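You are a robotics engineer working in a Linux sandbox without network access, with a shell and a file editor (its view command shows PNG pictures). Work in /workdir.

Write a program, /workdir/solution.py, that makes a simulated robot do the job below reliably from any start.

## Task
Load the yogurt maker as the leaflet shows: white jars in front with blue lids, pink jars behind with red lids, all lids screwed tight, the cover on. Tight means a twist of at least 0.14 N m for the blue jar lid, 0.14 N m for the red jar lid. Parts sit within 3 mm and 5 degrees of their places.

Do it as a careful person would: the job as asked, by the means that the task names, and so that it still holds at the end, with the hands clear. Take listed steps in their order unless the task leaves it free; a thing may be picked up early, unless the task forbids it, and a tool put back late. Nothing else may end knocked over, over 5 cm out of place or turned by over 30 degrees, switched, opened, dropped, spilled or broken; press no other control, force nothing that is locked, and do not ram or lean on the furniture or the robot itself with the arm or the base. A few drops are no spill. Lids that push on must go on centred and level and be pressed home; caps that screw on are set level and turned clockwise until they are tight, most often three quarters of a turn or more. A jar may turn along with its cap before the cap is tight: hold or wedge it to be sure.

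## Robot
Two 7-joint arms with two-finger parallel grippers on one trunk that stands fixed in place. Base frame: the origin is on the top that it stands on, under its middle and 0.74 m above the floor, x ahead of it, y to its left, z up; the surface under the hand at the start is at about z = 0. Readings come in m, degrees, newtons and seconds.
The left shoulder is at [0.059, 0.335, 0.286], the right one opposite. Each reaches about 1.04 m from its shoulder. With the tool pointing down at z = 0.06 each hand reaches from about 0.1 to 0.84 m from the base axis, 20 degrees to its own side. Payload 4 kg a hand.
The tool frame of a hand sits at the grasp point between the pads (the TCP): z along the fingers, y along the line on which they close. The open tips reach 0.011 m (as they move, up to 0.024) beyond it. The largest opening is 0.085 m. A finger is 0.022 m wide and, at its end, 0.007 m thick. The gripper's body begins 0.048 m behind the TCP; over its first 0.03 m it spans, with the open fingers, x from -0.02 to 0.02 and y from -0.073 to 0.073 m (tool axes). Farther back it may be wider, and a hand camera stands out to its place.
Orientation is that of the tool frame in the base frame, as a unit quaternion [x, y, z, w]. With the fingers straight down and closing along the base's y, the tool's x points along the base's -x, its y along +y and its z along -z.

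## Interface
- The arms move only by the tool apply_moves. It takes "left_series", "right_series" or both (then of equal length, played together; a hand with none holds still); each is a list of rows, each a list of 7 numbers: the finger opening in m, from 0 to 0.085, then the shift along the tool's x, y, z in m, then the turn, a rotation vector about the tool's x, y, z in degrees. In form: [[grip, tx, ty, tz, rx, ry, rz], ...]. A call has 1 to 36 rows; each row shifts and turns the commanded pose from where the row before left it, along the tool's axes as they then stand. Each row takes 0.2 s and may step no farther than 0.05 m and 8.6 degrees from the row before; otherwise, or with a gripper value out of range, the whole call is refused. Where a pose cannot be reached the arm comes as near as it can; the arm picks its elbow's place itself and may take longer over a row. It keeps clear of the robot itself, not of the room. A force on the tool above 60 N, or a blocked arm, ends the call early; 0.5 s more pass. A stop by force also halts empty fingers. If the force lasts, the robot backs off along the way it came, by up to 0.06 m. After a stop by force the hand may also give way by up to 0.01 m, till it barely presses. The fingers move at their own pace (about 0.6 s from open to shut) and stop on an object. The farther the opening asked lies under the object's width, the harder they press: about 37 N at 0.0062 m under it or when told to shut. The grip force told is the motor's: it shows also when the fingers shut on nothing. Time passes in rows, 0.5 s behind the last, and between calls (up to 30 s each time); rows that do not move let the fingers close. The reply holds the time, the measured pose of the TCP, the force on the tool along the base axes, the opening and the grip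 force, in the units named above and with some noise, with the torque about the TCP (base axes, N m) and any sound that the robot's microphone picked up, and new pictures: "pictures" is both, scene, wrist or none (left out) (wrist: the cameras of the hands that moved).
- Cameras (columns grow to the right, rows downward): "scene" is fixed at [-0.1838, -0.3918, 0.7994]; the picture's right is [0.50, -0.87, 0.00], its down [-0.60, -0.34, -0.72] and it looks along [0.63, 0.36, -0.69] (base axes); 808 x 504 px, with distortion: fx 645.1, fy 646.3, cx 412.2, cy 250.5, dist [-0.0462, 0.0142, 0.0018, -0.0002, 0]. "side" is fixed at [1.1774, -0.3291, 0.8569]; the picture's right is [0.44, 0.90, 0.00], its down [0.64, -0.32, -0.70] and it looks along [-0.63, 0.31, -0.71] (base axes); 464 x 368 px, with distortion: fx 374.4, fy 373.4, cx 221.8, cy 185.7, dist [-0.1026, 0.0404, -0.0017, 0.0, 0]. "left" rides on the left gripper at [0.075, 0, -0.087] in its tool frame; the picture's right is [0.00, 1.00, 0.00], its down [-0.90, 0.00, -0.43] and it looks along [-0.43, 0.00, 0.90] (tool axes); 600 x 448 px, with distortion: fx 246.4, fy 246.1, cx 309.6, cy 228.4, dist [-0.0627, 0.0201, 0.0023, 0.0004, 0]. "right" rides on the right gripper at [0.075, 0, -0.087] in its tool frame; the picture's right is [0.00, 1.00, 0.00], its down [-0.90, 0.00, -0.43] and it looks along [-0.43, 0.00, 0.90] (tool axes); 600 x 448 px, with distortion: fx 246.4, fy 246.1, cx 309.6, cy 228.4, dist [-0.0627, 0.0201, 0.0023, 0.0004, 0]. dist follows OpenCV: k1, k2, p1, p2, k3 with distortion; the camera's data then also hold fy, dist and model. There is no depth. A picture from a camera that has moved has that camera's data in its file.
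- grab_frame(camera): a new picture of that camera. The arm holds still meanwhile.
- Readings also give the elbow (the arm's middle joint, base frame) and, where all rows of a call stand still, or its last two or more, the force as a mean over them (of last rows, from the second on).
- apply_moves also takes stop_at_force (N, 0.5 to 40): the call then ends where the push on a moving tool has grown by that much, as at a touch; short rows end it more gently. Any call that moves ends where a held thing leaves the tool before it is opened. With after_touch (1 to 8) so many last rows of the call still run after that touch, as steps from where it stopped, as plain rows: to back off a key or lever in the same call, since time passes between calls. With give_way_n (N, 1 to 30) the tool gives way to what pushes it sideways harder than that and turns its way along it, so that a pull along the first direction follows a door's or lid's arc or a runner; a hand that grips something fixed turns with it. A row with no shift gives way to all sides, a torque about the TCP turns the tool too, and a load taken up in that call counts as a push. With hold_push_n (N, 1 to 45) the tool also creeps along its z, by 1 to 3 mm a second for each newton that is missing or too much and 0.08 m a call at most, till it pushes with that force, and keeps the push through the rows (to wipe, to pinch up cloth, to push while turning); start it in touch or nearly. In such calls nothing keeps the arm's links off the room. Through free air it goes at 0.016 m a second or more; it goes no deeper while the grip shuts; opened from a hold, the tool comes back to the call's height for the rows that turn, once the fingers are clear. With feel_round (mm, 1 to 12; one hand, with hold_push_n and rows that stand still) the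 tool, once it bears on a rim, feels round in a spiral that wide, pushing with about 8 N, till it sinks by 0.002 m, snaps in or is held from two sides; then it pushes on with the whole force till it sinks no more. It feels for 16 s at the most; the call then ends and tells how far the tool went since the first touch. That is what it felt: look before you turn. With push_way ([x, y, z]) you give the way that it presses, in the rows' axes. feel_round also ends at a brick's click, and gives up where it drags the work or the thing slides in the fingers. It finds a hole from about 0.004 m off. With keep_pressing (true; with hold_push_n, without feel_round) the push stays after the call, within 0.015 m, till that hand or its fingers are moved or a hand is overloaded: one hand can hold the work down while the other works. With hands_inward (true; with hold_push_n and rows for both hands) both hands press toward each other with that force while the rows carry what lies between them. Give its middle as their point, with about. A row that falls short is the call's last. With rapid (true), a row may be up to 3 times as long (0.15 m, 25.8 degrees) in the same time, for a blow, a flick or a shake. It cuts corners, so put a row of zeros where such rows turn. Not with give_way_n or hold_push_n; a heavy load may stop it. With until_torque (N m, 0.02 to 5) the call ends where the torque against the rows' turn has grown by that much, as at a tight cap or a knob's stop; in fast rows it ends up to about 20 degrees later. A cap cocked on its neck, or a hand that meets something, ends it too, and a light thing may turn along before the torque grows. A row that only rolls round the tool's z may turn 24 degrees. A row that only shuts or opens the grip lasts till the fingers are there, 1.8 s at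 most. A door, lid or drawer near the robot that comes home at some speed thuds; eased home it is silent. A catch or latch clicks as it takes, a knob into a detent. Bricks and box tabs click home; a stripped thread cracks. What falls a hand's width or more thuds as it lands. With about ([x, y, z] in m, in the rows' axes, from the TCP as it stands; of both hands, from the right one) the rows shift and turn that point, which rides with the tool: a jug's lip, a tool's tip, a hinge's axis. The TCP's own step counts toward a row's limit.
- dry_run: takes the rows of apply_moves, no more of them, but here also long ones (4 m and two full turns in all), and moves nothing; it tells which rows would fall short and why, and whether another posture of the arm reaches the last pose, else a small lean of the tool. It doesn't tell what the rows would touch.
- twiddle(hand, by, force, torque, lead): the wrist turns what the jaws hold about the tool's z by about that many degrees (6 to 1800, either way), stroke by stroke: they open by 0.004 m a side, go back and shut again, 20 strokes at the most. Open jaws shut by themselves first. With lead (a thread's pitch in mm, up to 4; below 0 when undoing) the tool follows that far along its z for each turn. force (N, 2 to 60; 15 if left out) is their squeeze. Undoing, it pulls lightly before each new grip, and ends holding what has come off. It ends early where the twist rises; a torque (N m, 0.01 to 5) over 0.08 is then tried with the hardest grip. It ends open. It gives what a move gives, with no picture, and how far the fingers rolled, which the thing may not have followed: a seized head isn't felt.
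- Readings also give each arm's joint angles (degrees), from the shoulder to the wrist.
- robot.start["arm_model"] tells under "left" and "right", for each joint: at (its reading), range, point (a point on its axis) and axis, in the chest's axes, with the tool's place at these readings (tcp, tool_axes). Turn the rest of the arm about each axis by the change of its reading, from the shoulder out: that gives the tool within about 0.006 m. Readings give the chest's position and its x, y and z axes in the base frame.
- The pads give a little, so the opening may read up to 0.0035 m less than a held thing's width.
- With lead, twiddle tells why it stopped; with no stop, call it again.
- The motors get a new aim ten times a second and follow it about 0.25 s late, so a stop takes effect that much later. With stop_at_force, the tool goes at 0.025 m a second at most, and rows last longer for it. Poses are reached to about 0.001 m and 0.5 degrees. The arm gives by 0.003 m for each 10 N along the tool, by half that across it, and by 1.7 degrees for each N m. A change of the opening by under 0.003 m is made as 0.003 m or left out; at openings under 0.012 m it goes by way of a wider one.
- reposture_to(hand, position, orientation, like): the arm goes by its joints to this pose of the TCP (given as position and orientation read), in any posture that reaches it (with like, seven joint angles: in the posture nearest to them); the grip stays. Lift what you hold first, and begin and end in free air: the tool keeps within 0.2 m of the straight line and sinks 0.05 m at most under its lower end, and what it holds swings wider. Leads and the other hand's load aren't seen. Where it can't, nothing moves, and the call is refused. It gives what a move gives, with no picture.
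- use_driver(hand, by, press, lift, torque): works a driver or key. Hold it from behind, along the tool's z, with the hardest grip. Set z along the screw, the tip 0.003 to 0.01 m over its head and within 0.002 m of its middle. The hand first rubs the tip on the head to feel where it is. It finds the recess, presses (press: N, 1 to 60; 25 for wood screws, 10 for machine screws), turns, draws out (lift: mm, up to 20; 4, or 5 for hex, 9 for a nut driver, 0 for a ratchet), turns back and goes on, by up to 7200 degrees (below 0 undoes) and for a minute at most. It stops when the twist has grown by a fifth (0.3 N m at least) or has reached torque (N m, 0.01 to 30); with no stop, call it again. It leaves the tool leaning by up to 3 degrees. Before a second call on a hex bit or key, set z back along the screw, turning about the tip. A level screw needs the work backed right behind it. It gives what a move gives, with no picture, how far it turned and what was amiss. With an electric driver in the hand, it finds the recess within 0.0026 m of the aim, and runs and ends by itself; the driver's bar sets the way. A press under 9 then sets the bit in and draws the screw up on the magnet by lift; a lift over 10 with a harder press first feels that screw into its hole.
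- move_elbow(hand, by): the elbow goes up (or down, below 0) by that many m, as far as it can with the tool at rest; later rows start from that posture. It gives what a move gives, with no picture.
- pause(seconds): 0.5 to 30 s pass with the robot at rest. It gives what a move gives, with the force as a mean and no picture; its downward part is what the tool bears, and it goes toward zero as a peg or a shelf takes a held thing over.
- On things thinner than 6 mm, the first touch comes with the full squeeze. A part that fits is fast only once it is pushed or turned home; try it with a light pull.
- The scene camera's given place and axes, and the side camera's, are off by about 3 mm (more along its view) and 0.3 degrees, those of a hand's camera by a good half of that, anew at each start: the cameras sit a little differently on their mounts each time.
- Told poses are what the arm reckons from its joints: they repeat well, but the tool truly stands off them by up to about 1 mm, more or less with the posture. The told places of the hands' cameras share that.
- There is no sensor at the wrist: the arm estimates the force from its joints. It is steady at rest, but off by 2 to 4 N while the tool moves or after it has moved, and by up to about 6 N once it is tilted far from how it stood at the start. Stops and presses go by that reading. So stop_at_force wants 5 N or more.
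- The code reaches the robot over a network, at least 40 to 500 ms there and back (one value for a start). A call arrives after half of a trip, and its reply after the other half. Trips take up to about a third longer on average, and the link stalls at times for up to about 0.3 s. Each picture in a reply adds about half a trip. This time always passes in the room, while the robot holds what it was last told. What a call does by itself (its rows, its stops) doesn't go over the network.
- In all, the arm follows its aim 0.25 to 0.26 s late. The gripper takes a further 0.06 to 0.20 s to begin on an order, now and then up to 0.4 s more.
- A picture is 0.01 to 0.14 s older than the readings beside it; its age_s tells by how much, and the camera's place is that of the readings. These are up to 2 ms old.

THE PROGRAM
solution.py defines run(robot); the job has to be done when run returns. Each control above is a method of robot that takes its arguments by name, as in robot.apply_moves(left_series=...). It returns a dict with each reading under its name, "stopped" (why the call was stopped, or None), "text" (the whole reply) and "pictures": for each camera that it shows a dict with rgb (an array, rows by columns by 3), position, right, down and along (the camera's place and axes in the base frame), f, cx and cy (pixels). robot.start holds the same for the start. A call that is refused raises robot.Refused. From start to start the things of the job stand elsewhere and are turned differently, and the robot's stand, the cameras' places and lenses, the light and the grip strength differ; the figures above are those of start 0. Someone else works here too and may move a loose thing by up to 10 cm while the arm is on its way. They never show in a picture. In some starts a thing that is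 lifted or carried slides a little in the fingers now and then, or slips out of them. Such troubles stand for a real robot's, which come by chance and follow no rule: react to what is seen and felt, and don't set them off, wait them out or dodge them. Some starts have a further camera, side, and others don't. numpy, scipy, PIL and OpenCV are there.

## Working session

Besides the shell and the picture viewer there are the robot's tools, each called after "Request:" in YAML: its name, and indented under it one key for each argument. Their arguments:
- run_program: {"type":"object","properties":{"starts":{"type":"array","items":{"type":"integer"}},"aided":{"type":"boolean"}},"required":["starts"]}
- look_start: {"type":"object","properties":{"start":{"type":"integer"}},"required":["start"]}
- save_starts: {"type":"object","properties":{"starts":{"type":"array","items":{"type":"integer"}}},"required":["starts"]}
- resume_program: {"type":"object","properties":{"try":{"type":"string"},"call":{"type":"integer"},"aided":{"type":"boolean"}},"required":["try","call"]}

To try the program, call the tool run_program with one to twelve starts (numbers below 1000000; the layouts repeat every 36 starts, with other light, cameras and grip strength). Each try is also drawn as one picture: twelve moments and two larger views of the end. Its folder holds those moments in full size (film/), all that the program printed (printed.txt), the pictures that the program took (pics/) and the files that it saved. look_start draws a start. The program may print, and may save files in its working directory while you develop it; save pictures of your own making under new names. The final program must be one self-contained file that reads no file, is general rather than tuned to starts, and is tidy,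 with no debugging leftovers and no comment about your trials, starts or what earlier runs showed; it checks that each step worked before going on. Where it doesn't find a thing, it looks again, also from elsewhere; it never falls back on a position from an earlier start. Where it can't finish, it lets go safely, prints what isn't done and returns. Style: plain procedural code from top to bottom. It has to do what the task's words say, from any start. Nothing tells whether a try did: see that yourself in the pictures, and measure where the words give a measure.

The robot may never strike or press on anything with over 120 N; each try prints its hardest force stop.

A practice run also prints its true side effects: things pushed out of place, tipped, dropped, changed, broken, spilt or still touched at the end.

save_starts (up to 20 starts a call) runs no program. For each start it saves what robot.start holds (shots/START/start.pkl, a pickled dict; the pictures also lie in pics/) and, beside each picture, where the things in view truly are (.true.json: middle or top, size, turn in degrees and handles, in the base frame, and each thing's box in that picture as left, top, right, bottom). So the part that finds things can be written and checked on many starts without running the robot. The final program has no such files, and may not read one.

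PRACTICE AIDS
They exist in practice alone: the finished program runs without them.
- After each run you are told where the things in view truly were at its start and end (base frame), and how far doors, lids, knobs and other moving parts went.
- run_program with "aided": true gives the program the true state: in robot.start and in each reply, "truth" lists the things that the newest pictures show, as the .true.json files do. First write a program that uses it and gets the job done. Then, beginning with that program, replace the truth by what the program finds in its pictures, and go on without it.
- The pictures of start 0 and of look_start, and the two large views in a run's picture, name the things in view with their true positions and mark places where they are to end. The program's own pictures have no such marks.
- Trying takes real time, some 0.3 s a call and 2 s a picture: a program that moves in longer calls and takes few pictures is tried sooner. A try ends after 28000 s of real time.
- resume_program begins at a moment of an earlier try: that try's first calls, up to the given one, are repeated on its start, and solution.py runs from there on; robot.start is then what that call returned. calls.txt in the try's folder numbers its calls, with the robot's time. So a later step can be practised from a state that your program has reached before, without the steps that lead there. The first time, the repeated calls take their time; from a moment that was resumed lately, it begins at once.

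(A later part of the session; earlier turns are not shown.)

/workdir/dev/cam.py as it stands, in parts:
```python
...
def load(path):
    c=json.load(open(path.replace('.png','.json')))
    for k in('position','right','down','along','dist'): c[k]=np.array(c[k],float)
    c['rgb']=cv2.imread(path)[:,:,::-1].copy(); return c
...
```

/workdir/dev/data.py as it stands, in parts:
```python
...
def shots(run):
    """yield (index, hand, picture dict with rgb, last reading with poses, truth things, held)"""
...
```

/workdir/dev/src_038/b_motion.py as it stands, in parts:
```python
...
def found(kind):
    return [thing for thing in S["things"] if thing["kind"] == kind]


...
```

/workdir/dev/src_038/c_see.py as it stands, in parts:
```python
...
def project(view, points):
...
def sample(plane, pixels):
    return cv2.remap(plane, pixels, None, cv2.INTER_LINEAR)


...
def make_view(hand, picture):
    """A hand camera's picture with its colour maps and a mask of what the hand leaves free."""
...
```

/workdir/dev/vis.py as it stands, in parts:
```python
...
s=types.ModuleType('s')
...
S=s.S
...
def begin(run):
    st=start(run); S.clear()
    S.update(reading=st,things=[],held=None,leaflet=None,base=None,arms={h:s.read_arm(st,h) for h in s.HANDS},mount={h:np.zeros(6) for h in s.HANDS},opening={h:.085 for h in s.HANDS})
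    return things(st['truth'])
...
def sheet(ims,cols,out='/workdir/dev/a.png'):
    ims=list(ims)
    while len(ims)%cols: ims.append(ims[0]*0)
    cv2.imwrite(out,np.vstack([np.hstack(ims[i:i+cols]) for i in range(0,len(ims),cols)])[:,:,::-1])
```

```bash
cd /workdir; cat src/d_job.py
```

```text
# ---------------------------------------------------------------- picking and putting

def grasp_poses(shape, place, headings, pitch):
    """Poses in which the fingers close on a thing that stands at the place."""
    grip, lean = GRIPS[shape], np.radians(pitch)
    rise = grip["tips"] + tip_reach(grip["width"]) * np.cos(lean) + 0.011 * abs(np.sin(lean))
    positions = place + spin(headings) @ [-0.01 * np.sin(lean), 0, rise]
    return np.c_[positions, headings, np.full(len(headings), pitch)]


def grasp_costs(hand, shape, place, headings, pitch, opening, prisms):
    """How awkward each grasp is, down at the place and up at the height for carrying."""
    poses = grasp_poses(shape, place, headings, pitch)
    above = poses + [0, 0, CARRY_Z - place[2], 0, 0]
    return pose_costs(hand, poses, opening, prisms) + pose_costs(hand, above, opening, prisms)


def best_heading(hand, shape, spot, pitch, opening, prisms):
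    """The cost and the heading of the best grasp at a spot, which has a place and a yaw."""
    headings = spot["yaw"] + np.arange(0, 360, 7.5 if shape in ROUND else 180)
    costs = grasp_costs(hand, shape, spot["place"], headings, pitch, opening, prisms)
    return costs.min(), headings[costs.argmin()]


def dead_end(hand, pitch, place):
    """Whether the hand has twice found no way to this place at this pitch."""
    return sum(tried == (hand, pitch) and np.linalg.norm(there - place) < 0.02
               for tried, there in S["missed"]) > 1


def choose_grasp(thing, spot, skip=()):
    """The cost, hand, heading and pitch that suit both taking the thing and setting it down."""
    shape, best = shape_of(thing), (np.inf, None, None, None)
    grip = GRIPS[shape]
    for hand in HANDS:
        prisms = obstacles(hand, [thing, *skip], ahead=True)
        for pitch in PITCHES:
            cost = abs(pitch) / 10 + (pitch < 0) + (hand != S["working"])
            if cost >= best[0] or dead_end(hand, pitch, thing["place"]):
                continue
            taking, heading = best_heading(hand, shape, thing, pitch, grip["open"], prisms)
            cost += taking
            if cost < best[0]:
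                cost += best_heading(hand, shape, spot, pitch, grip["free"], prisms)[0]
            if cost < best[0]:
                best = (cost, hand, heading, pitch)
    return best


def holding(hand):
    """Whether something is still between the shut fingers; if not, it is given up as lost."""
    if S["held"] and S["reading"][hand + "_grip_width"] < 0.008:
        S["held"] = None
    return S["held"] is not None


def lower(hand, pose):
    """Go down to the pose gently. Tells whether the hand got there without a touch.

    The force reads noisy while the arm moves, so a touch counts only if it comes again.
    """
    return any(straight(hand, pose, 0.004, stop_at_force=6) for _ in range(2))


def shut_on(hand, shape):
    """Shut the fingers, and open them again unless they meet the part's width."""
    grip = GRIPS[shape]
    if abs(set_opening(hand, 0.0) - grip["width"]) < (0.05 if shape == "stray" else 0.004):
        return True
    set_opening(hand, grip["open"])
    return False


def neighbours(thing):
    """The loose jars and lids near the thing."""
    return [other for other in S["things"] if other is not thing and shape_of(other) in ROUND
            and other["well"] is None and apart(other, thing) < 0.16]


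def neighbours_stay(view, thing):
    """Whether no loose thing near this one is gone from its place."""
    return not any(fit([view], dict(other)) < 0.2 for other in neighbours(thing))


def looks_right(hand, thing, close, wary):
    """Whether the thing is where and as it should be. If it is the wrong way up, it is awry."""
    view, shape = look(hand), shape_of(thing)
    if not close and shape == "jar" and has_toppled(view, thing):
        thing["awry"] = True
        return False
    if not confirm([view], thing, 0.3 if close else 0.45):
        return False
    if close and shape == "lid" and "awry" not in thing and is_upturned(view, thing):
        thing["awry"] = True
        return False
    return close or not wary or neighbours_stay(view, thing)


def pick(hand, thing, heading, pitch, wary=False):
    """Take the thing, looking at it twice on the way down. Tells whether the hand has it."""
    shape = shape_of(thing)
    grip = GRIPS[shape]
    use_hand(hand)
    S["opening"][hand] = grip["open"]
    pose = grasp_poses(shape, thing["place"], [heading], pitch)[0]
    hover_z = pose[2] + CARRY_Z - thing["place"][2]
    if not travel(hand, at_height(pose, hover_z)):
        S["missed"].append(((hand, pitch), thing["place"]))
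        return False
    for height in (grip["height"] - grip["tips"] + 0.008, 0):
        if shape != "stray" and not looks_right(hand, thing, height == 0, wary):
            break
        if shape not in ROUND:
            heading += wrap(thing["yaw"] - heading, 180)
        pose = grasp_poses(shape, thing["place"], [heading], pitch)[0]
        if not lower(hand, pose + [0, 0, height, 0, 0]):
            break
    else:
        if shut_on(hand, shape):
            position, axes = tool_frame(hand)
            S["held"] = dict(hand=hand, thing=thing, origin=dict(thing), pitch=pitch,
                             offset=axes.T @ (thing["place"] - position) * [1, 0, 1],
                             axes=axes.T @ spin(thing["yaw"]))
            thing["well"] = None
    rise_to(hand, hover_z)
    return holding(hand)


def placing_pose(spot, z):
    """The pose that brings the held thing's foot to this height over the spot."""
    held = S["held"]
    pose = np.r_[spot["place"][:2], z, held["heading"], held["pitch"]]
    if shape_of(held["thing"]) == "cover":
        pose[3] += wrap(spot["yaw"] - pose[3], 180)
    pose[:3] -= orientation(pose) @ held["offset"]
    return pose


def carry_over(spot, skip=()):
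    """Bring the held thing over the spot. Tells whether it got there."""
    held = S["held"]
    hand, shape = held["hand"], shape_of(held["thing"])
    _, held["heading"] = best_heading(hand, shape, spot, held["pitch"], GRIPS[shape]["free"],
                                      obstacles(hand, skip))
    return travel(hand, placing_pose(spot, CARRY_Z)) & holding(hand)


def touch_rim(spot):
    """Touch down on the rim round the seat, which shows how far the load slid in the fingers."""
    held = S["held"]
    hand, grip = held["hand"], GRIPS[shape_of(held["thing"])]
    pose = placing_pose(spot, grip["rim"] - 0.004)
    pose += np.r_[grip["shift"] * orientation(pose)[:, 1], grip["turn"], 0]
    straight(hand, at_height(pose, pose_now(hand)[2]))
    lower(hand, pose)
    if holding(hand):
        held["offset"] -= max(0, held["thing"]["place"][2] - grip["rim"]) * tool_frame(hand)[1][2]
        rise_to(hand, pose_now(hand)[2] + 0.005)


def set_down(spot, allowed):
    """Lower the held thing till it touches, and let go if that is within the allowed height.

    If it bears on a rim, the hand feels round for the seat. Tells whether it was felt to rest.
    """
    hand, thing, rest = S["held"]["hand"], S["held"]["thing"], spot["place"][2]
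    hover, goal = placing_pose(spot, CARRY_Z), placing_pose(spot, rest - 0.006)
    straight(hand, at_height(goal, pose_now(hand)[2]))
    lower(hand, goal)
    if holding(hand) and thing["place"][2] > rest + allowed:
        play(hand, np.zeros((2, 6)), hold_push_n=8, feel_round=4, push_way=downward(hand))
    rests = holding(hand) and thing["place"][2] < rest + allowed
    if rests or not holding(hand):
        S["held"] = None
        thing["place"] = spot["place"]
        set_opening(hand, GRIPS[shape_of(thing)]["free"])
    rise_to(hand, hover[2])
    return rests


def put_back():
    """Set what is held down where it was taken from."""
    if S["held"] and holding(S["held"]["hand"]):
        thing, origin = S["held"]["thing"], S["held"]["origin"]
        if carry_over(origin, in_well(origin["well"])) and set_down(origin, 0.025):
            thing["well"] = origin["well"]
        if S["held"]:
            raise Trouble(f"the {origin['kind']} can't be set down")


def see_base(hand, share=0.45):
    """Look at the base, and take its place anew. Tells whether it is still about where it was."""
    stays = confirm([look(hand)], S["base"], share)
    carry_along()
    return stays


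def put(hand, thing, well):
    """Set the held thing down in its place, let go and look. Tells whether it is there."""
    grip = GRIPS[shape_of(thing)]
    if not carry_over(resting_spot(well, grip["rest"]), in_well(well)):
        return False
    for _ in range(4):
        # Through the cover, less of the base's outline shows.
        if not see_base(hand, 0.3 if thing["kind"] == "cover" else 0.45):
            return False
        spot = resting_spot(well, grip["rest"])
        if "rim" in grip:
            touch_rim(spot)
        felt = holding(hand) and set_down(spot, grip["allowed"])
        if not S["held"]:
            return felt or confirm([look(hand)], thing)
    return False


# ---------------------------------------------------------------- setting things right

def move(thing, spots):
    """Take the thing to the first spot that a hand can serve. Gives the spot, if it got there."""
    for spot in spots[:40]:
        _, hand, heading, pitch = choose_grasp(thing, spot)
        if hand:
            there = pick(hand, thing, heading, pitch) and carry_over(spot) and set_down(spot, 0.06)
            return spot if there else None
    return None


def quarter_turn(shape, place, z, heading, hold):
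    """Poses that swing round a thing's middle at this height, held as by a grasp at that pitch."""
    tcp = grasp_poses(shape, [0, 0, -GRIPS[shape]["height"] / 2], [0], hold)[0, :3]
    positions = place + [0, 0, z] + spin(heading) @ spin(hold - QUARTER_TURN, "y") @ tcp
    return np.c_[positions, np.full(len(positions), heading), QUARTER_TURN]


def turning_spots(thing):
    """Bare spots for a quarter turn, the best first, each with its hand and, as yaw, a heading."""
    shape, spots = shape_of(thing), []
    for hand in HANDS:
        prisms = obstacles(hand, [thing], ahead=True)
        for spot, heading in itertools.product(S["bare"], range(0, 360, 15)):
            low, high = (quarter_turn(shape, spot["place"], z, heading, 0)[::2]
                         for z in (GRIPS[shape]["height"] / 2, CARRY_Z))
            poses = np.vstack([low, high[::-1]])
            joints = elbow_up(hand, poses)
            jerk = np.abs(np.diff(joints, axis=0)).max() / 20
            if jerk < 2 and joint_room(hand, joints).min() > 4:
                cost = pose_costs(hand, poses, GRIPS[shape]["open"], prisms).max() + jerk ** 2
                spots.append(dict(spot, yaw=heading, hand=hand, cost=cost + 5 * apart(spot, thing)))
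    return sorted((spot for spot in spots if spot["cost"] < np.inf), key=lambda spot: spot["cost"])


def tip(hand, shape, swing, rest):
    """Swing what the fingers hold through the poses, lower its middle to rest, and let go."""
    if straight(hand, swing[0]) and follow(hand, swing[1:]):
        lower(hand, swing[-1] - [0, 0, SWING_Z - rest + 0.004, 0, 0])
    set_opening(hand, GRIPS[shape]["free"])


def turn_up(thing):
    """Take the thing to a free spot and turn it the right way up there.

    A lying jar needs one quarter turn. An upturned lid needs two, with a new hold on its edge.
    """
    spot = move(thing, turning_spots(thing))
    if spot is None:
        return
    shape, hand = shape_of(thing), spot["hand"]
    grip = GRIPS[shape]
    way = -1 if shape == "lying" and abs(wrap(thing["yaw"] - spot["yaw"])) > 90 else 1
    first, last = QUARTER_TURN[::way][[0, -1]]
    if not pick(hand, thing, spot["yaw"], first):
        return
    place, heading = S["held"]["origin"]["place"], pose_now(hand)[3]
    S["held"] = None
    upright = (GRIPS["jar"]["height"] if shape == "lying" else grip["width"]) / 2
    tip(hand, shape, quarter_turn(shape, place, SWING_Z, heading, first)[::way], upright)
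    back = quarter_turn(shape, place, upright, heading, last)[::-1]
    if shape == "lid" and follow(hand, back) and shut_on(hand, shape):
        tip(hand, shape, quarter_turn(shape, place, SWING_Z, heading, last), grip["height"] / 2)
    rise_to(hand, CARRY_Z + 0.02)
    travel(hand, np.r_[place[:2], CARRY_Z + 0.04, heading, 0])


def is_far(thing):
    return all(np.linalg.norm(toward_shoulder(hand, thing["place"])) > LIFTING_REACH
               for hand in HANDS)


def draw_nearer(thing):
    """Press the fingertips on a thing that is out of reach, and slide it toward the shoulder."""
    cover = thing["kind"] == "cover"
    near, top = (0.08, COVER_HEIGHT) if cover else (0.022, GRIPS[shape_of(thing)]["height"])
    for pitch, hand in itertools.product((45, 60), HANDS):
        heading = np.angle(-toward_shoulder(hand, thing["place"]) @ [1, 1j], deg=True)
        pose = np.r_[thing["place"] + spin(heading) @ [-near, 0, top + 0.01], heading, pitch]
        if pose_costs(hand, pose[None], 0.0, obstacles(hand, [thing], ahead=True))[0] < np.inf:
            use_hand(hand)
            S["opening"][hand] = 0.0
            if travel(hand, pose + [0, 0, 0.07, 0, 0]) and not lower(hand, pose):
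                goal = pose_now(hand) - np.r_[0.07 * spin(heading)[:, 0], 0, 0]
                straight(hand, goal, 0.004, hold_push_n=10, push_way=downward(hand))
            rise_to(hand, max(pose_now(hand)[2], 0.15))
            return


def make_room(thing):
    """Free a thing that the fingers can't get at.

    A lying jar is taken out by its ends. Failing that, a loose neighbour is moved aside.
    """
    if shape_of(thing) == "lying":
        endwise = dict(thing, kind=thing["kind"] + " endwise", yaw=thing["yaw"] - 90)
        if choose_grasp(endwise, endwise, [thing])[1]:
            spots = [dict(spot, yaw=spot["yaw"] - 90) for spot in turning_spots(thing)]
            thing.update(endwise)
            move(thing, spots)
            return
    near = sorted(neighbours(thing), key=lambda other: apart(other, thing))
    if near:
        other = next((other for other in near if choose_grasp(thing, thing, [other])[1]), near[0])
        spots = [spot for spot in S["bare"] if apart(spot, thing) > 0.16]
        move(other, sorted(spots, key=lambda spot: apart(spot, other)))


def fetch_stray(kind, middle, turn):
    """Take a part by its middle, however it lies, and set it down on a bare spot."""
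    tips = middle[2] - GRIPS[kind.split()[-1]]["height"] / 5
    tips = max(tips, RIM_Z + 0.002 if middle[2] > 0.04 else 0.003)
    place = np.r_[middle[:2], tips - GRIPS["stray"]["tips"]]
    strays = [dict(kind=kind + " stray", place=place, yaw=turn + more, well=None)
              for more in (0, 15, 90, 105)]
    stray = min(strays, key=lambda stray: choose_grasp(stray, stray)[0])
    spots = [dict(spot, place=spot["place"] - [0, 0, 0.03]) for spot in S["bare"]]
    move(stray, sorted(spots, key=lambda spot: apart(spot, stray)))


def take_stock():
    """Put back what is held, and find all anew. A part that fell on something is fetched down."""
    for attempt in range(7):
        put_back()
        views, missing = survey()
        if not missing:
            return
        middle = stray_middle(views, missing[0]) if missing[0].endswith(ROUND) else None
        if middle is None:
            break
        fetch_stray(missing[0], middle, 30 * attempt)
    raise Trouble("not found on the top: " + ", ".join(missing))


def bring(kind, well, askew=None):
    """Take a loose thing of this kind, or one that lies askew there, to its place."""
    grip = GRIPS[kind.split()[-1]]
    for attempt in range(10):
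        spot = resting_spot(well, grip["rest"])
        loose = [thing for thing in found(kind) if thing["well"] is None]
        if askew and askew["well"] is not None:
            loose = [askew]
        grasps = [choose_grasp(thing, spot, in_well(well)) for thing in loose]
        chosen = int(np.argmin([grasp[0] for grasp in grasps]))
        thing, (_, hand, heading, pitch) = loose[chosen], grasps[chosen]
        if hand and pick(hand, thing, heading, pitch, attempt == 0):
            if put(hand, thing, well):
                thing.update(resting_spot(well, grip["rest"]), well=well)
                return thing
        elif not hand and is_far(thing):
            draw_nearer(thing)
        elif not choose_grasp(thing, thing)[1]:
            make_room(thing)
        elif "awry" in thing:
            turn_up(thing)
        take_stock()
    raise Trouble(f"no {kind} could be brought to its place")


# ---------------------------------------------------------------- screwing

def over_lid(hand, well, z):
    """The pose, with the last joint in mid range, that has the fingertips over a lid at z."""
    tips = GRIPS["lid"]["height"] + tip_reach(RUN_OPENING)
    pose = np.r_[resting_spot(well, z + tips)["place"], 0, 0]
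    pose[3] = np.angle(wrist_offset(hand, pose) @ [1, 1j, 0], deg=True)
    return pose


def reach_lid(well):
    """Bring a hand over the lid in this well, and look at the base. Gives the hand."""
    for _ in range(3):
        choices = [(hand, over_lid(hand, well, z)) for hand in HANDS for z in (0.13, 0.10)]
        costs = [pose_costs(hand, pose[None], RUN_OPENING, obstacles(hand, ahead=True))[0]
                 + (hand != S["working"]) + 2 * (pose[2] < 0.15) for hand, pose in choices]
        for choice in np.argsort(costs)[:np.isfinite(costs).sum()]:
            hand, pose = choices[choice]
            use_hand(hand)
            S["opening"][hand] = RUN_OPENING
            if travel(hand, pose):
                if see_base(hand):
                    return hand
                break
        take_stock()
    raise Trouble("a lid can't be reached")


def touch_lid(hand, middle, sweep):
    """Wind the wrist back and come down on the lid. Gives the height of the lid's foot."""
    straight(hand, middle)
    straight(hand, middle + [0, 0, 0, sweep + 3, 0])
    lower(hand, middle + [0, 0, -0.026, sweep - 3, 0])
    return pose_now(hand)[2] - tip_reach(S["opening"][hand]) - GRIPS["lid"]["height"]


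def turn_lid(hand, degrees, push):
    """Press on the lid and roll the hand clockwise. Gives by how much the twist grew."""
    before = S["reading"][hand + "_torque"][2]
    count = int(np.ceil(degrees / 7.5))
    rows = np.vstack([np.zeros((4, 6)), np.tile([0, 0, 0, 0, 0, degrees / count], (count, 1))])
    play(hand, rows, hold_push_n=push)
    return S["reading"][hand + "_torque"][2] - before


def run_down(hand, middle):
    """Turn the lid with the fingertips on its top till it sinks no more.

    Gives the height of its foot before and after.
    """
    sweep = next((sweep for sweep in (120, 80, 60) if all(
        way_is_clear(hand, spaced(np.array([middle, middle + [0, 0, 0, turn, 0]]), 0.04))
        for turn in (sweep, -sweep))), 45)
    heights = [touch_lid(hand, middle, sweep)]
    sinking = SCREWED_Z < heights[0] < GRIPS["lid"]["rest"] + 0.004
    while sinking:
        turn_lid(hand, 2 * sweep, RUN_PUSH)
        rise_to(hand, middle[2])
        heights.append(touch_lid(hand, middle, sweep))
        sinking = heights[-1] < heights[-2] - 0.0004
    rise_to(hand, middle[2])
    return heights[0], heights[-1]


def tighten(hand, middle):
    """Turn the lid on with shut fingers and a hard push, which also wedges the jar in its well.

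    Gives the twist that the lid has taken, as a mean over several strokes.
    """
    set_opening(hand, 0.0)
    twists = []
    while len(twists) < 3 or (np.mean(twists) < TIGHT_TWIST and len(twists) < 20):
        touch_lid(hand, middle, 15)
        twists.append(turn_lid(hand, 30, TIGHT_PUSH))
        rise_to(hand, middle[2])
    return np.mean(twists)


def close_jar(kind, well):
    """Bring a lid to the jar in this well and screw it tight; if it won't, set it on anew."""
    lid = None
    for _ in range(3):
        lid = bring(kind, well, lid)
        hand = reach_lid(well)
        middle = over_lid(hand, well, GRIPS["lid"]["rest"] + 0.012)
        straight(hand, middle)
        before, after = run_down(hand, middle)
        lid.update(resting_spot(well, after))
        twist = tighten(hand, middle) if after < min(before - 0.003, SCREWED_Z) else None
        rise_to(hand, middle[2] + 0.02)
        if twist is not None:
            if twist < TIGHT_TWIST:
                print(f"A {kind} is down on its jar, but its twist read only {twist:.2f} N m.")
            return
        if before < SCREWED_Z:
            lid["well"], lid = None, None
            take_stock()
    raise Trouble(f"a {kind} doesn't screw down")


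# ---------------------------------------------------------------- the job

def distance_from_trunk(well):
    return np.linalg.norm(resting_spot(well, 0)["place"])


def withdraw():
    """Let go of what is held, where it stands on something, and take the hands away."""
    with contextlib.suppress(Trouble, S["robot"].Refused):
        put_back()
    with contextlib.suppress(Trouble, S["robot"].Refused):
        if S["held"]:
            hand, thing = S["held"]["hand"], S["held"]["thing"]
            lower(hand, pose_now(hand) - [0, 0, thing["place"][2] + 0.005, 0, 0])
            S["held"] = None
            set_opening(hand, GRIPS[shape_of(thing)]["free"])
        for hand in HANDS:
            if pose_now(hand)[2] < 0.15:
                rise_to(hand, 0.15)
            if pose_now(hand)[2] < 0.3:
                travel(hand, PARK[hand])


def run(robot):
    S.clear()
    S.update(robot=robot, reading=robot.start, things=[], held=None, working=None, missed=[],
             base=dict(yaw=0.0), arms={hand: read_arm(robot.start, hand) for hand in HANDS},
             opening={hand: 0.085 for hand in HANDS}, lag={hand: np.zeros(6) for hand in HANDS},
             mount={hand: np.zeros(6) for hand in HANDS})
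    undone = [kind for kind, wells in STEPS for _ in wells]
    try:
        get_bearings()
        for kind, wells in STEPS:
            for well in sorted(wells, key=distance_from_trunk, reverse=True):
                if kind.endswith("lid"):
                    close_jar(kind, well)
                else:
                    bring(kind, well)
                undone.remove(kind)
    except (Trouble, robot.Refused) as trouble:
        print(f"Stopped: {trouble}. Not done: {', '.join(undone)}.")
    withdraw()
```

```bash
cd /workdir; cat src/force3.py src/log.py dev/vis.py dev/t26.py; ls runs | tail -30
```

```text
# ---- development: drop parts over the base, and fetch them by the truth
_dropped = set()
_put = put
_loud = _say
_vision = stray_middle
_TRUTH_ONLY = True


def _say(*a, loud=False):
    _loud(*a, loud=loud and a[0] in ("TEXT",) and "thud" not in a[1])


def close_jar(kind, well):
    bring(kind, well)


def stray_middle(views, kind):
    seen = {}
    for e in S["robot"].log[-45:]:
        for t in (e["reply"].get("truth") or []) if e["reply"]["cams"] else []:
            if _KINDS.get(t["name"]) == kind and all(np.linalg.norm(o["place"][:2] - t["centre"][:2]) > 0.008 or abs(o["place"][2] - t["foot_top_z"][0]) > 0.012 for o in found(kind)):
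                seen = t
    mine = _vision(views, kind)
    _say("TRUE", kind, seen.get("centre"), seen.get("tilt"), "err", None if mine is None or not seen else np.round((mine - seen["centre"]) * 1e3))
    if not _TRUTH_ONLY:
        return mine
    return np.array(seen["centre"]) if seen and seen["centre"][2] > 0 else None


def put(hand, thing, well):
    key = (id(S["robot"]), thing["kind"], well)
    if key in _dropped or well is None or (thing["kind"] != "white jar" and well % 3 == 1):
        return _put(hand, thing, well)
    _dropped.add(key)
    rng = np.random.default_rng(int(abs(thing["place"][0]) * 1e6))
    near = (thing["place"] - S["base"]["place"]) @ spin(S["base"]["yaw"])
    for _ in range(10):
        at = np.clip(near[:2], -BASE_HALF, BASE_HALF) * rng.uniform(0.3, 1.0, 2)
        if carry_over(dict(place=to_world(S["base"], [*at, 0.07]), yaw=0.0)) or not S["held"]:
            break
    turn = np.r_[0, 0, 0, 0, rng.uniform(-20, 20)]
    if way_is_clear(hand, spaced(np.array([pose_now(hand), pose_now(hand) + turn]), 0.03)):
        straight(hand, pose_now(hand) + turn)
    S["held"] = None
    set_opening(hand, 0.07)
    rise_to(hand, 0.22)
    _say("DROP", thing["kind"])
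    return False


STEPS = STEPS[:4]


# ---- development log
import pickle as _pickle
import traceback as _tb
_run = run
_EV = []
_KINDS = {"yogurt maker base": "base", "white yogurt jar": "white jar", "pink yogurt jar": "pink jar",
          "blue jar lid": "blue lid", "red jar lid": "red lid", "clear cover": "cover", "yogurt maker leaflet": "leaflet"}


def _say(*a, loud=False):
    line = "[%d t%.0f] " % (len(S["robot"].log) - 1, S["reading"]["time"]) + " ".join(str(x) for x in a)
    _EV.append(line)
    if loud:
        print(line[:160])


class _Spy:
    def __init__(self, robot):
        self._robot, self.log, self.start, self.Refused = robot, [], robot.start, robot.Refused
        self.truth = []
        self.keep("start", {}, robot.start)

    def keep(self, name, k, r):
        slim = {a: b for a, b in r.items() if a not in ("pictures", "arm_model")}
        slim["cams"] = {c: {a: b for a, b in p.items() if a != "rgb"} for c, p in (r.get("pictures") or {}).items()}
        if slim["cams"]:
            self.truth = r.get("truth") or []
        held = S.get("held")
        self.log.append(dict(name=name, args=k, reply=slim, held=held and dict(kind=held["thing"]["kind"], offset=held["offset"].copy(), axes=held["axes"].copy()),
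                             things=[dict(t) for t in S.get("things", [])], mount={h: m.copy() for h, m in S.get("mount", {}).items()}))
        if r.get("stopped") and "as was asked" not in r["stopped"] and "it sank and" not in r["stopped"] and (held or "held thing left" not in r["stopped"]):
            _say("STOP", r["stopped"][:200], loud=True)
        for line in r.get("text", "").split("\n"):
            if name not in ("move_elbow", "start") and any(w in line for w in ("leant", "out of reach", "sound", "thud", "crack", "click", "clear of")):
                _say("TEXT", line[:200], loud=True)

    def __getattr__(self, name):
        def call(**k):
            r = getattr(self._robot, name)(**k)
            self.keep(name, k, r)
            return r
        return call


def _err(thing):
    own = [t for t in S["robot"].truth if _KINDS.get(t["name"]) == " ".join(thing["kind"].split()[:2])]
    if not own:
        return ""
    t = min(own, key=lambda t: np.linalg.norm(thing["place"][:2] - t["centre"][:2]))
    e = thing["place"] - np.r_[t["centre"][:2], t["foot_top_z"][0]]
    return "err %s" % np.round(e * 1e3, 1) + (" yaw %.1f" % wrap(thing["yaw"] - t["yaw"], 180 if thing["kind"] == "cover" else 360) if thing["kind"] in ("base", "cover") else "") + (" TILT %s" % t["tilt"] if t["tilt"] > 1 else "")


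def _wrap(name, after):
    inner = globals()[name]

    def outer(*a, **k):
        r = inner(*a, **k)
        after(r, *a, **k)
        return r
    globals()[name] = outer


_last = {}
_wrap("fit", lambda r, views, thing, **k: _last.update(q=r, place=thing["place"]))
_wrap("confirm", lambda r, views, thing, *a: len(views) == 1 and _say("confirm", thing["kind"], r, "q%.2f" % _last["q"], np.round(_last["place"], 4), _err(thing), loud=not r))
_wrap("neighbours_stay", lambda r, *a: r or _say("neighbour gone", loud=True))
_wrap("search", lambda r, views: _say("search", len(views), r, loud=bool(r) or S["working"] is not None))
_wrap("calibrate", lambda r, hand: _say("calibrate", hand, r, "q%.2f" % _last["q"], np.round(S["mount"][hand] * 1e3, 1), loud=not r))
_wrap("read_wall", lambda r, view, side: _say("wall", r, side, loud=not r))
_wrap("travel", lambda r, hand, goal: r or _say("no travel", hand, np.round(goal, 3), loud=True))
_wrap("pick", lambda r, hand, thing, heading, pitch, *a: _say("PICK", r, thing["kind"], hand, round(heading), pitch, S["reading"][hand + "_grip_width"], "AWRY" * ("awry" in thing), loud=not r))
_wrap("put", lambda r, hand, thing, well: _say("PUT", r, thing["kind"], well, "off", np.round((thing["place"] - resting_spot(well, 0)["place"])[:2] * 1e3, 1), "yaw %.1f" % wrap(thing["yaw"] - S["base"]["yaw"], 180), loud=not r))
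_wrap("lower", lambda r, hand, pose: S["held"] and _say("lower", r, "foot %.4f" % S["held"]["thing"]["place"][2], S["reading"][hand + "_grip_width"], S["reading"][hand + "_wrist_force"]))
_wrap("set_down", lambda r, spot, allowed: r or _say("not felt to rest", S["held"] and "foot %.4f" % S["held"]["thing"]["place"][2], loud=True))
_wrap("play", lambda r, hand, rows, **k: "feel_round" in k and _say("FEEL", S["held"]["thing"]["kind"], "foot %.4f" % S["held"]["thing"]["place"][2], [l[-27:] for l in S["reading"]["text"].split("\n") if "first touch" in l], (S["reading"]["stopped"] or "")[28:90]))
_wrap("has_toppled", lambda r, view, jar: r and _say("TOPPLED", np.round(jar["place"], 3), round(jar["yaw"])))
_wrap("draw_nearer", lambda r, thing: _say("drew nearer", thing["kind"], np.round(thing["place"], 3), loud=True))
_wrap("stray_middle", lambda r, views, kind: _say("STRAY", kind, r if r is None else np.round(r, 3), loud=True))
_wrap("make_room", lambda r, thing: _say("made room for", thing["kind"], loud=True))
_wrap("turn_up", lambda r, lid: _say("turned over", S["working"], np.round(lid["place"], 3), loud=True))
_wrap("run_down", lambda r, hand, middle: _say("run down to %.4f from %.4f" % r[::-1], loud=not 0.0042 < r[0] - r[1] < 0.0057))
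_wrap("tighten", lambda r, hand, middle: _say("TIGHT %.2f" % r))
_wrap("touch_lid", lambda r, hand, middle, sweep: _last.update(touch=r))
_wrap("turn_lid", lambda r, hand, degrees, push: _say("turn", hand, degrees, push, "touch %.4f" % _last["touch"], "twist %.2f" % r, S["reading"][hand + "_wrist_force"], S["reading"][hand + "_grip_width"]))


def run(robot):
    S.clear()
    _EV.clear()
    spy = _Spy(robot)
    try:
        _run(spy)
    except Exception:
        print(_tb.format_exc()[-900:])
    finally:
        _pickle.dump(dict(log=spy.log, arm_model=robot.start.get("arm_model")), open("log.pkl", "wb"))
        open("events.txt", "w").write("\n".join(_EV) + "\n")
import sys; sys.path.insert(0,'/workdir/dev')
from data import *
import types,time
s=types.ModuleType('s')
exec(compile(''.join(open('/workdir/src/'+f).read() for f in ['a_head.py','b_motion.py','c_see.py']+[f for f in ['c_survey.py'] if os.path.exists('/workdir/src/'+f)]),'all','exec'),s.__dict__)
S=s.S
np.set_printoptions(precision=2,suppress=True,linewidth=200)
def begin(run):
    st=start(run); S.clear()
    S.update(reading=st,things=[],held=None,leaflet=None,base=None,arms={h:s.read_arm(st,h) for h in s.HANDS},mount={h:np.zeros(6) for h in s.HANDS},opening={h:.085 for h in s.HANDS})
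    return things(st['truth'])
def views(run,upto=999):
    out=[]
    for n,(i,h,p,last,T,held) in enumerate(shots(run)):
        if n>=upto: break
        S['reading']=last; v=s.make_view(h,p); v.update(i=i,T=T,held=held,last=last); out.append(v)
    return out
def draw(v,things,reach=.002,scale=2,crop=None):
    im=cv2.resize(v['rgb'],None,fx=scale,fy=scale,interpolation=cv2.INTER_CUBIC)
    for t in things:
        P,R,M=s.find_edges(v,s.free_mask(v,t),t,reach)
        for uv,m in zip(s.project(v,P),M):
            cv2.circle(im,tuple(np.int32(np.rint((uv+.5)*scale-.5)).tolist()),1,(255,0,255) if np.isnan(m) else (0,255,0) if abs(m)<1.5 else (255,255,0),-1)
    if crop: im=im[crop[1]*scale:crop[3]*scale,crop[0]*scale:crop[2]*scale]
    return im.copy()
def sheet(ims,cols,out='/workdir/dev/a.png'):
    ims=list(ims)
    while len(ims)%cols: ims.append(ims[0]*0)
    cv2.imwrite(out,np.vstack([np.hstack(ims[i:i+cols]) for i in range(0,len(ims),cols)])[:,:,::-1])
import sys; sys.path.insert(0,'/workdir/dev')
from vis import *
def feats(rgb):
    smooth = cv2.GaussianBlur(np.float32(rgb), (0, 0), 0.7)
    red, green, blue = cv2.split(np.log((smooth + 4) / (1 - 0.7 * smooth / 255)))
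    warm, cool = red - green, blue - green
    top = (warm < 0) & (cool < -0.15) & (smooth[..., 1] > 50)
    return [plane - (np.median(plane[top]) if top.mean() > 0.02 else usual) for plane, usual in ((warm, -0.15), (cool, -0.38), (green, 5.4))]
ims=[]
for run in sorted(glob.glob('/workdir/runs/03[138]_*')):
    begin(run); L=pickle.load(open(run+'/log.pkl','rb'))['log']; got=None
    for i,h,p,last,T,held in shots(run):
        th=L[i]['things']; inw=[t for t in th if t['kind']=='white jar' and t['well'] is not None]; lids=[t for t in th if t['kind']=='blue lid' and t['well'] is not None]
        if inw and not lids and (last[h+'_position'][2]>.3 or not got or got[0]==0) : got=(last[h+'_position'][2]>.3,i,h,p,last,inw)
    if not got: continue
    hi,i,h,p,last,inw=got
    S.update(reading=last,mount=L[i]['mount'],things=L[i]['things']); S['base']=s.found('base')[0]; v=s.make_view(h,p); F=feats(p['rgb'])
    def med(P): 
        px=s.project(v,P[None]); ok=s.sample(v['free'],px)>.9
        return np.array([np.median(s.sample(f,px)[ok]) if ok.any() else np.nan for f in F])
    deck=s.to_world(S['base'],[[x,y,.048] for x in(-.115,-.038,.038,.115) for y in(-.075,-.07,0)])
    top=np.vstack([t['place']+s.circle(.008,.0495,8) for t in inw])
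    print(run[-11:],hi,'deck',med(deck),'yog',med(top),'diff',med(top)-med(deck))
    c=np.int32(s.project(v,S['base']['place']+[0,0,.05]))
    if hi:
        d=med(deck); cream=np.clip(((d[0]+d[1])-(F[0]+F[1]))/.25,0,1)*v['matches'][3]
        x0,y0=np.clip(c[0]-110,0,380),np.clip(c[1]-90,0,268)
        ims+= [cv2.resize(a[y0:y0+180,x0:x0+220],None,fx=1.4,fy=1.4) for a in (p['rgb'],np.uint8(np.dstack([cream]*3)*255))]
sheet(ims[:16],4)
032_start32
032_start34
033_start21
033_start22
033_start24
033_start27
033_start28
033_start48
033_start51
033_start52
033_start55
033_start62
033_start68
033_start70
034_start28
035_start28
036_start21
037_start21
038_start45
038_start58
038_start59
038_start65
039_start101
039_start107
039_start72
039_start74
039_start76
039_start82
039_start86
039_start89
```

```bash
cd /workdir; cat dev/data.py; grep -h TRUE runs/039_*/events.txt | awk '{$2="";print}' | cut -c1-90 | head -70; grep -c TRUE runs/039_*/events.txt
```

```text
import json,pickle,glob,os,numpy as np,cv2
KINDS = {"yogurt maker base": "base", "white yogurt jar": "white jar", "pink yogurt jar": "pink jar",
         "blue jar lid": "blue lid", "red jar lid": "red lid", "clear cover": "cover", "yogurt maker leaflet": "leaflet"}
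def things(T):
    out=_things(T)
    for t in out:
        if t["kind"]=="leaflet":
            a=np.radians(t["yaw"]); t["place"]=t["place"]-.096*np.array([-np.sin(a),np.cos(a),0])
    return out
def _things(T): return [dict(kind=KINDS[t["name"]], place=np.r_[t["centre"][:2], t["foot_top_z"][0]], yaw=float(t["yaw"]), well=None, tilt=t["tilt"]) for t in T if t["name"] in KINDS]
def shots(run):
    """yield (index, hand, picture dict with rgb, last reading with poses, truth things, held)"""
    D=pickle.load(open(run+'/log.pkl','rb')); last=None
    files={h:sorted(glob.glob(f'{run}/pics/*_{h}.png')) for h in('left','right')}
    for i,e in enumerate(D['log']):
        r=e['reply']
        if 'left_position' in r: last=r
        for h in('right','left'):
            if h in r['cams'] and files[h]:
                f=files[h].pop(0); assert np.allclose(json.load(open(f[:-3]+'json'))['position'],r['cams'][h]['position'],atol=1e-3)
                yield i,h,dict(r['cams'][h],file=f,rgb=cv2.imread(f)[:,:,::-1].copy()),last,things(r.get('truth') or []),e['held']
def start(run):
    D=pickle.load(open(run+'/log.pkl','rb')); return dict(D['log'][0]['reply'],arm_model=D['arm_model'])
[97  TRUE pink jar [0.318, -0.148, 0.066] 43 err None
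[209  TRUE pink jar [0.299, -0.141, 0.066] 46 err None
[302  TRUE red lid [0.255, -0.3, 0.061] 0 err None
[421  TRUE red lid [0.305, -0.316, 0.053] 1 err None
[603  TRUE white jar [0.313, -0.153, 0.066] 62 err None
[773  TRUE white jar [0.303, -0.135, 0.066] 50 err None
[867  TRUE blue lid [0.263, -0.101, 0.061] 180 err None
[90  TRUE pink jar [0.544, 0.139, 0.066] 33 err None
[206  TRUE pink jar [0.563, 0.154, 0.079] 1 err None
[300  TRUE red lid [0.585, 0.015, 0.06] 15 err None
[417  TRUE red lid [0.765, 0.067, 0.028] 112 err None
[460  TRUE red lid [0.765, 0.067, 0.028] 112 err None
[502  TRUE red lid [0.765, 0.067, 0.028] 112 err None
[543  TRUE red lid [0.765, 0.067, 0.028] 112 err None
[585  TRUE red lid [0.765, 0.067, 0.028] 112 err None
[627  TRUE red lid [0.765, 0.067, 0.028] 112 err None
[669  TRUE red lid [0.765, 0.067, 0.028] 112 err None
[93  TRUE pink jar [0.405, 0.012, 0.067] 78 err None
[251  TRUE pink jar [0.353, -0.031, 0.087] 0 err None
[345  TRUE red lid [0.543, -0.023, 0.059] 15 err None
[393  TRUE red lid [0.546, -0.01, 0.056] 15 err None
[509  TRUE red lid [0.475, 0.016, 0.041] 32 err None
[558  TRUE red lid [0.488, 0.017, 0.037] 27 err None
[600  TRUE red lid [0.488, 0.017, 0.037] 27 err None
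[641  TRUE red lid [0.488, 0.017, 0.037] 27 err None
[683  TRUE red lid [0.488, 0.017, 0.037] 27 err None
[725  TRUE red lid [0.488, 0.017, 0.037] 27 err None
[767  TRUE red lid [0.488, 0.017, 0.037] 27 err None
[94  TRUE pink jar [0.461, -0.1, 0.066] 51 err None
[223  TRUE pink jar [0.462, -0.039, 0.079] 77 err None
[386  TRUE red lid [0.544, -0.284, 0.059] 12 err None
[502  TRUE red lid [0.429, -0.197, 0.058] 9 err None
[602  TRUE white jar [0.397, -0.115, 0.084] 15 err None
[692  TRUE white jar [0.421, -0.139, 0.066] 50 err None
[912  TRUE blue lid [0.537, -0.28, 0.073] 89 err None
[94  TRUE pink jar [0.447, 0.039, 0.066] 52 err None
[254  TRUE pink jar [0.468, 0.031, 0.079] 0 err None
[349  TRUE red lid [0.467, -0.001, 0.059] 13 err None
[462  TRUE red lid [0.562, 0.046, 0.053] 0 err None
[558  TRUE white jar [0.445, 0.043, 0.066] 53 err None
[653  TRUE white jar [0.469, 0.034, 0.079] 0 err None
[965  TRUE blue lid [0.549, 0.078, 0.066] 151 err None
[1007  TRUE blue lid [0.549, 0.078, 0.066] 151 err None
[1049  TRUE blue lid [0.549, 0.078, 0.066] 151 err None
[1091  TRUE blue lid [0.549, 0.078, 0.066] 151 err None
[1132  TRUE blue lid [0.549, 0.078, 0.066] 151 err None
[1174  TRUE blue lid [0.549, 0.078, 0.066] 151 err None
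[1215  TRUE blue lid [0.549, 0.078, 0.066] 151 err None
[194  TRUE pink jar [0.321, 0.094, 0.079] 0 err None
[286  TRUE red lid [0.373, 0.063, 0.053] 1 err None
[420  TRUE red lid [0.461, 0.046, 0.044] 56 err None
[521  TRUE white jar [0.299, 0.053, 0.066] 53 err None
[661  TRUE white jar [0.31, 0.062, 0.066] 50 err None
[835  TRUE white jar [0.303, 0.049, 0.067] 80 err None
[876  TRUE white jar [0.303, 0.049, 0.067] 80 err None
[1016  TRUE blue lid [0.339, 0.005, 0.06] 16 err None
[1131  TRUE blue lid [0.442, 0.016, 0.076] 66 err None
[88  TRUE pink jar [0.36, -0.07, 0.087] 0 err None
[198  TRUE pink jar [0.377, -0.13, 0.066] 47 err None
[354  TRUE red lid [0.448, -0.232, 0.053] 180 err None
[504  TRUE white jar [0.374, -0.136, 0.068] 104 err None
[721  TRUE white jar [0.378, -0.142, 0.067] 69 err None
[87  TRUE pink jar [0.484, -0.186, 0.079] 0 err None
[192  TRUE pink jar [0.409, -0.18, 0.079] 0 err None
[287  TRUE red lid [0.377, -0.235, 0.055] 13 err None
[401  TRUE red lid [0.404, -0.296, 0.053] 0 err None
[499  TRUE white jar [0.509, -0.199, 0.086] 13 err None
[541  TRUE white jar [0.509, -0.199, 0.086] 13 err None
[581  TRUE white jar [0.509, -0.199, 0.086] 13 err None
[623  TRUE white jar [0.509, -0.199, 0.086] 13 err None
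runs/039_start101/events.txt:7
runs/039_start107/events.txt:10
runs/039_start72/events.txt:11
runs/039_start74/events.txt:7
runs/039_start76/events.txt:13
runs/039_start82/events.txt:9
runs/039_start86/events.txt:5
runs/039_start89/events.txt:11
```

```bash
cd /workdir; timeout 500 python3 dev/t26.py 2>&1 | cut -c1-120 | head -30
```

```text
031_start11 False deck [0.23 0.21 0.75] yog [-0.35  0.93 -0.77] diff [-0.58  0.72 -1.52]
031_start13 False deck [0.27 0.25 0.04] yog [-0.24  0.93 -1.16] diff [-0.51  0.68 -1.21]
031_start18 False deck [0.27 0.22 0.78] yog [-0.32  0.91 -0.73] diff [-0.6   0.69 -1.51]
031_start25 False deck [0.29 0.19 0.04] yog [-0.29  0.85 -1.27] diff [-0.57  0.66 -1.32]
031_start31 False deck [0.31 0.24 0.98] yog [-0.32  0.96 -0.56] diff [-0.63  0.73 -1.54]
031_start33 True deck [0.28 0.24 0.69] yog [0.18 0.26 0.81] diff [-0.11  0.01  0.12]
031_start34 True deck [0.35 0.14 0.54] yog [0.26 0.17 0.79] diff [-0.09  0.03  0.25]
/031_start5 False deck [0.29 0.25 0.16] yog [-0.48  1.01 -1.14] diff [-0.77  0.76 -1.29]
/031_start6 False deck [0.29 0.16 0.62] yog [-0.3   0.88 -0.86] diff [-0.59  0.72 -1.49]
/031_start9 False deck [0.26 0.19 0.59] yog [-0.26  0.82 -0.93] diff [-0.52  0.63 -1.52]
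033_start21 False deck [0.27 0.21 0.73] yog [-0.22  0.84 -0.72] diff [-0.49  0.63 -1.45]
033_start22 False deck [0.29 0.26 0.13] yog [-0.25  0.8  -1.43] diff [-0.54  0.54 -1.56]
033_start24 False deck [0.28 0.18 0.68] yog [-0.25  0.85 -0.87] diff [-0.53  0.68 -1.55]
033_start27 False deck [0.29 0.22 0.16] yog [-0.25  0.89 -0.96] diff [-0.54  0.67 -1.12]
033_start28 False deck [0.26 0.18 0.75] yog [-0.33  0.88 -0.74] diff [-0.58  0.7  -1.49]
033_start48 False deck [0.29 0.19 0.75] yog [-0.31  0.92 -0.92] diff [-0.6   0.73 -1.68]
033_start51 False deck [0.31 0.26 0.27] yog [-0.31  0.97 -1.19] diff [-0.62  0.71 -1.47]
033_start52 False deck [0.29 0.19 0.79] yog [-0.35  0.93 -0.7 ] diff [-0.64  0.74 -1.49]
033_start55 False deck [0.29 0.2  0.76] yog [-0.36  1.   -0.75] diff [-0.65  0.8  -1.51]
033_start62 False deck [0.27 0.2  0.63] yog [-0.37  0.94 -0.69] diff [-0.63  0.74 -1.32]
033_start68 False deck [0.3  0.23 0.67] yog [-0.35  0.89 -1.02] diff [-0.65  0.66 -1.69]
033_start70 False deck [0.27 0.22 0.58] yog [0.25 0.28 1.08] diff [-0.02  0.07  0.5 ]
038_start45 True deck [0.27 0.26 0.63] yog [0.2  0.27 0.77] diff [-0.08  0.02  0.14]
038_start58 True deck [0.35 0.14 0.54] yog [0.3  0.16 0.99] diff [-0.05  0.02  0.45]
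038_start59 True deck [0.32 0.18 0.58] yog [0.26 0.22 0.91] diff [-0.05  0.04  0.33]
038_start65 True deck [0.2  0.2  0.54] yog [nan nan nan] diff [nan nan nan]
```

```bash
cd /workdir; cat > dev/strays.py <<'EOF'
import sys,re; sys.path.insert(0,'/workdir/dev')
from vis import *
def cases(runs,kinds=None):
    for run in runs:
        begin(run); L=pickle.load(open(run+'/log.pkl','rb'))['log']; seen=set(); SH=None
        for line in open(run+'/events.txt'):
            m=re.match(r'\[(\d+) t\d+\] TRUE (\w+ \w+) (\[.*?\]) (\d+)',line)
            if not m or m[3] in seen or (kinds and m[2] not in kinds): continue
            seen.add(m[3]); n=int(m[1])
            if SH is None: SH=list(shots(run))
            own=[x for x in SH if x[0]<=n][-18:]
            S.update(mount=L[n+1]['mount'],things=[dict(t) for t in L[n+1]['things']]); S['base']=s.found('base')[0]
            V=[]
            for i,h,p,last,T,held in own:
                S['reading']=last; V.append(s.make_view(h,p))
            yield run[-12:].strip('/s')+':%d'%n,m[2],np.array(eval(m[3])),int(m[4]),V
def feats(rgb):
    smooth = cv2.GaussianBlur(np.float32(rgb), (0, 0), 0.7)
    red, green, blue = cv2.split(np.log((smooth + 4) / (1 - 0.7 * smooth / 255)))
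    warm, cool = red - green, blue - green
    top = (warm < 0) & (cool < -0.15) & (smooth[..., 1] > 50)
    return [plane - (np.median(plane[top]) if top.mean() > 0.02 else usual) for plane, usual in ((warm, -0.15), (cool, -0.38), (green, 5.4))]
if __name__=='__main__':
    ims=[]
    for name,kind,c,tilt,V in cases(sorted(glob.glob('/workdir/runs/039_*')),['white jar']):
        v=max(V,key=lambda v:(v['position'][2]-c[2])/np.linalg.norm(v['position']-c)**3*float(s.sample(v['free'],s.project(v,c[None,None]))[0,0]))
        uv=np.int32(s.project(v,c)); x0,y0=np.clip(uv[0]-55,0,490),np.clip(uv[1]-45,0,358)
        F=feats(v['rgb']); g=lambda a:np.uint8(np.dstack([np.clip(a,0,1)]*3)*255)
        print(name,tilt)
        ims+=[cv2.resize(a[y0:y0+90,x0:x0+110],None,fx=2,fy=2) for a in (v['rgb'],g((F[0]-.0)/.5),g(F[2]/1.3))]
    sheet(ims,6)
EOF
python3 dev/strays.py
```

```text
Traceback (most recent call last):
  File "/workdir/dev/strays.py", line 25, in <module>
    for name,kind,c,tilt,V in cases(sorted(glob.glob('/workdir/runs/039_*')),['white jar']):
                              ~~~~~^^^^^^^^^^^^^^^^^^^^^^^^^^^^^^^^^^^^^^^^^^^^^^^^^^^^^^^^
  File "/workdir/dev/strays.py", line 10, in cases
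    if SH is None: SH=list(shots(run))
                      ~~~~^^^^^^^^^^^^
  File "/workdir/dev/data.py", line 20, in shots
    f=files[h].pop(0); assert np.allclose(json.load(open(f[:-3]+'json'))['position'],r['cams'][h]['position'],atol=1e-3)
                              ~~~~~~~~~~~^^^^^^^^^^^^^^^^^^^^^^^^^^^^^^^^^^^^^^^^^^^^^^^^^^^^^^^^^^^^^^^^^^^^^^^^^^^^^^^
AssertionError
```

View /workdir/dev/a.png

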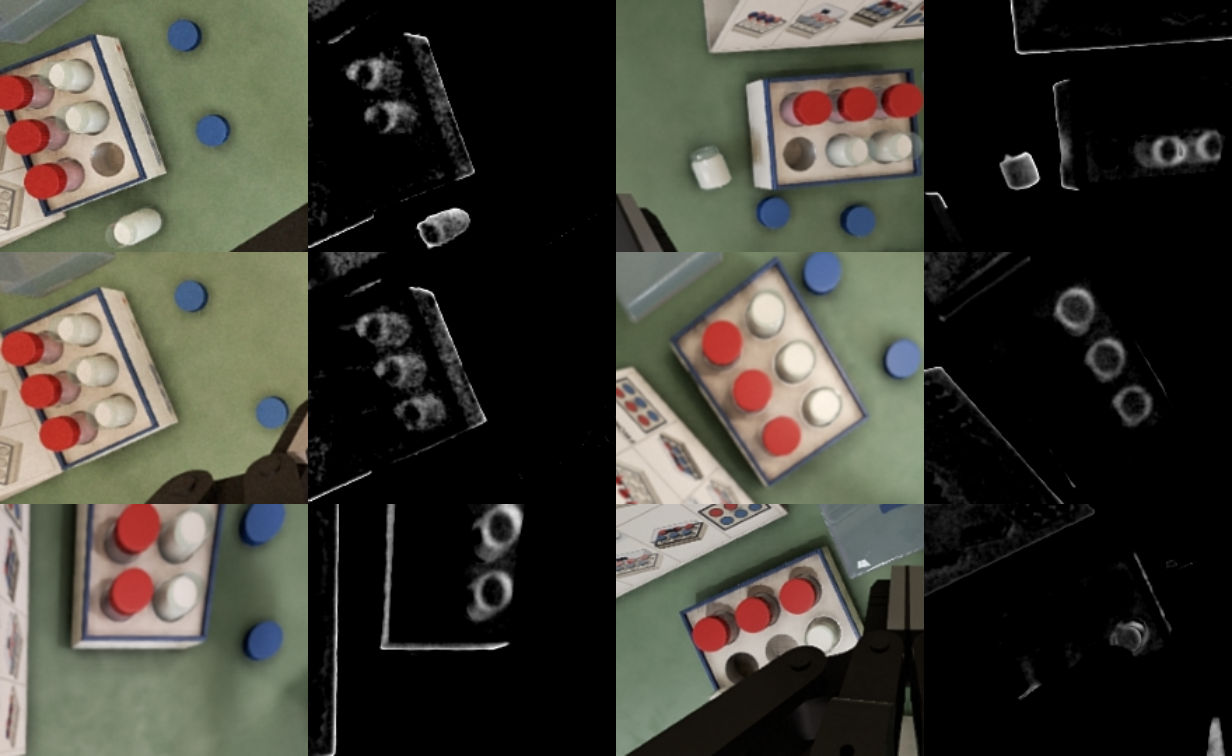

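```bash
cd /workdir; for r in runs/039_*; do echo $r $(ls $r/pics/*.png | wc -l) $(ls $r/pics/*.png | tail -1); done; ls runs/039_start101/pics | head -12; python3 - <<'EOF'
import pickle
L=pickle.load(open('/workdir/runs/039_start101/log.pkl','rb'))['log']
print(sum(len(e['reply']['cams']) for e in L))
EOF
```

```text
runs/039_start101 356 runs/039_start101/pics/999_right.png
runs/039_start107 238 runs/039_start107/pics/725_left.png
runs/039_start72 267 runs/039_start72/pics/826_left.png
runs/039_start74 336 runs/039_start74/pics/999_right.png
runs/039_start76 390 runs/039_start76/pics/999_right.png
runs/039_start82 348 runs/039_start82/pics/998_left.png
runs/039_start86 285 runs/039_start86/pics/991_left.png
runs/039_start89 267 runs/039_start89/pics/805_left.png
000_left.json
000_left.png
000_right.json
000_right.png
000_scene.json
000_scene.png
000_side.json
000_side.png
004_right.json
004_right.png
007_right.json
007_right.png
356
```

```bash
cd /workdir; sed -i "s|sorted(glob.glob(f'{run}/pics/\*_{h}.png'))|sorted(glob.glob(f'{run}/pics/*_{h}.png'),key=lambda f:int(os.path.basename(f).split('_')[0]))|" dev/data.py; python3 dev/strays.py
```

```text
039_start101:603 62
039_start101:773 50
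039_start74:602 15
039_start74:692 50
039_start76:558 53
039_start76:653 0
039_start82:521 53
039_start82:661 50
039_start82:835 80
039_start86:504 104
039_start86:721 69
039_start89:499 13
```

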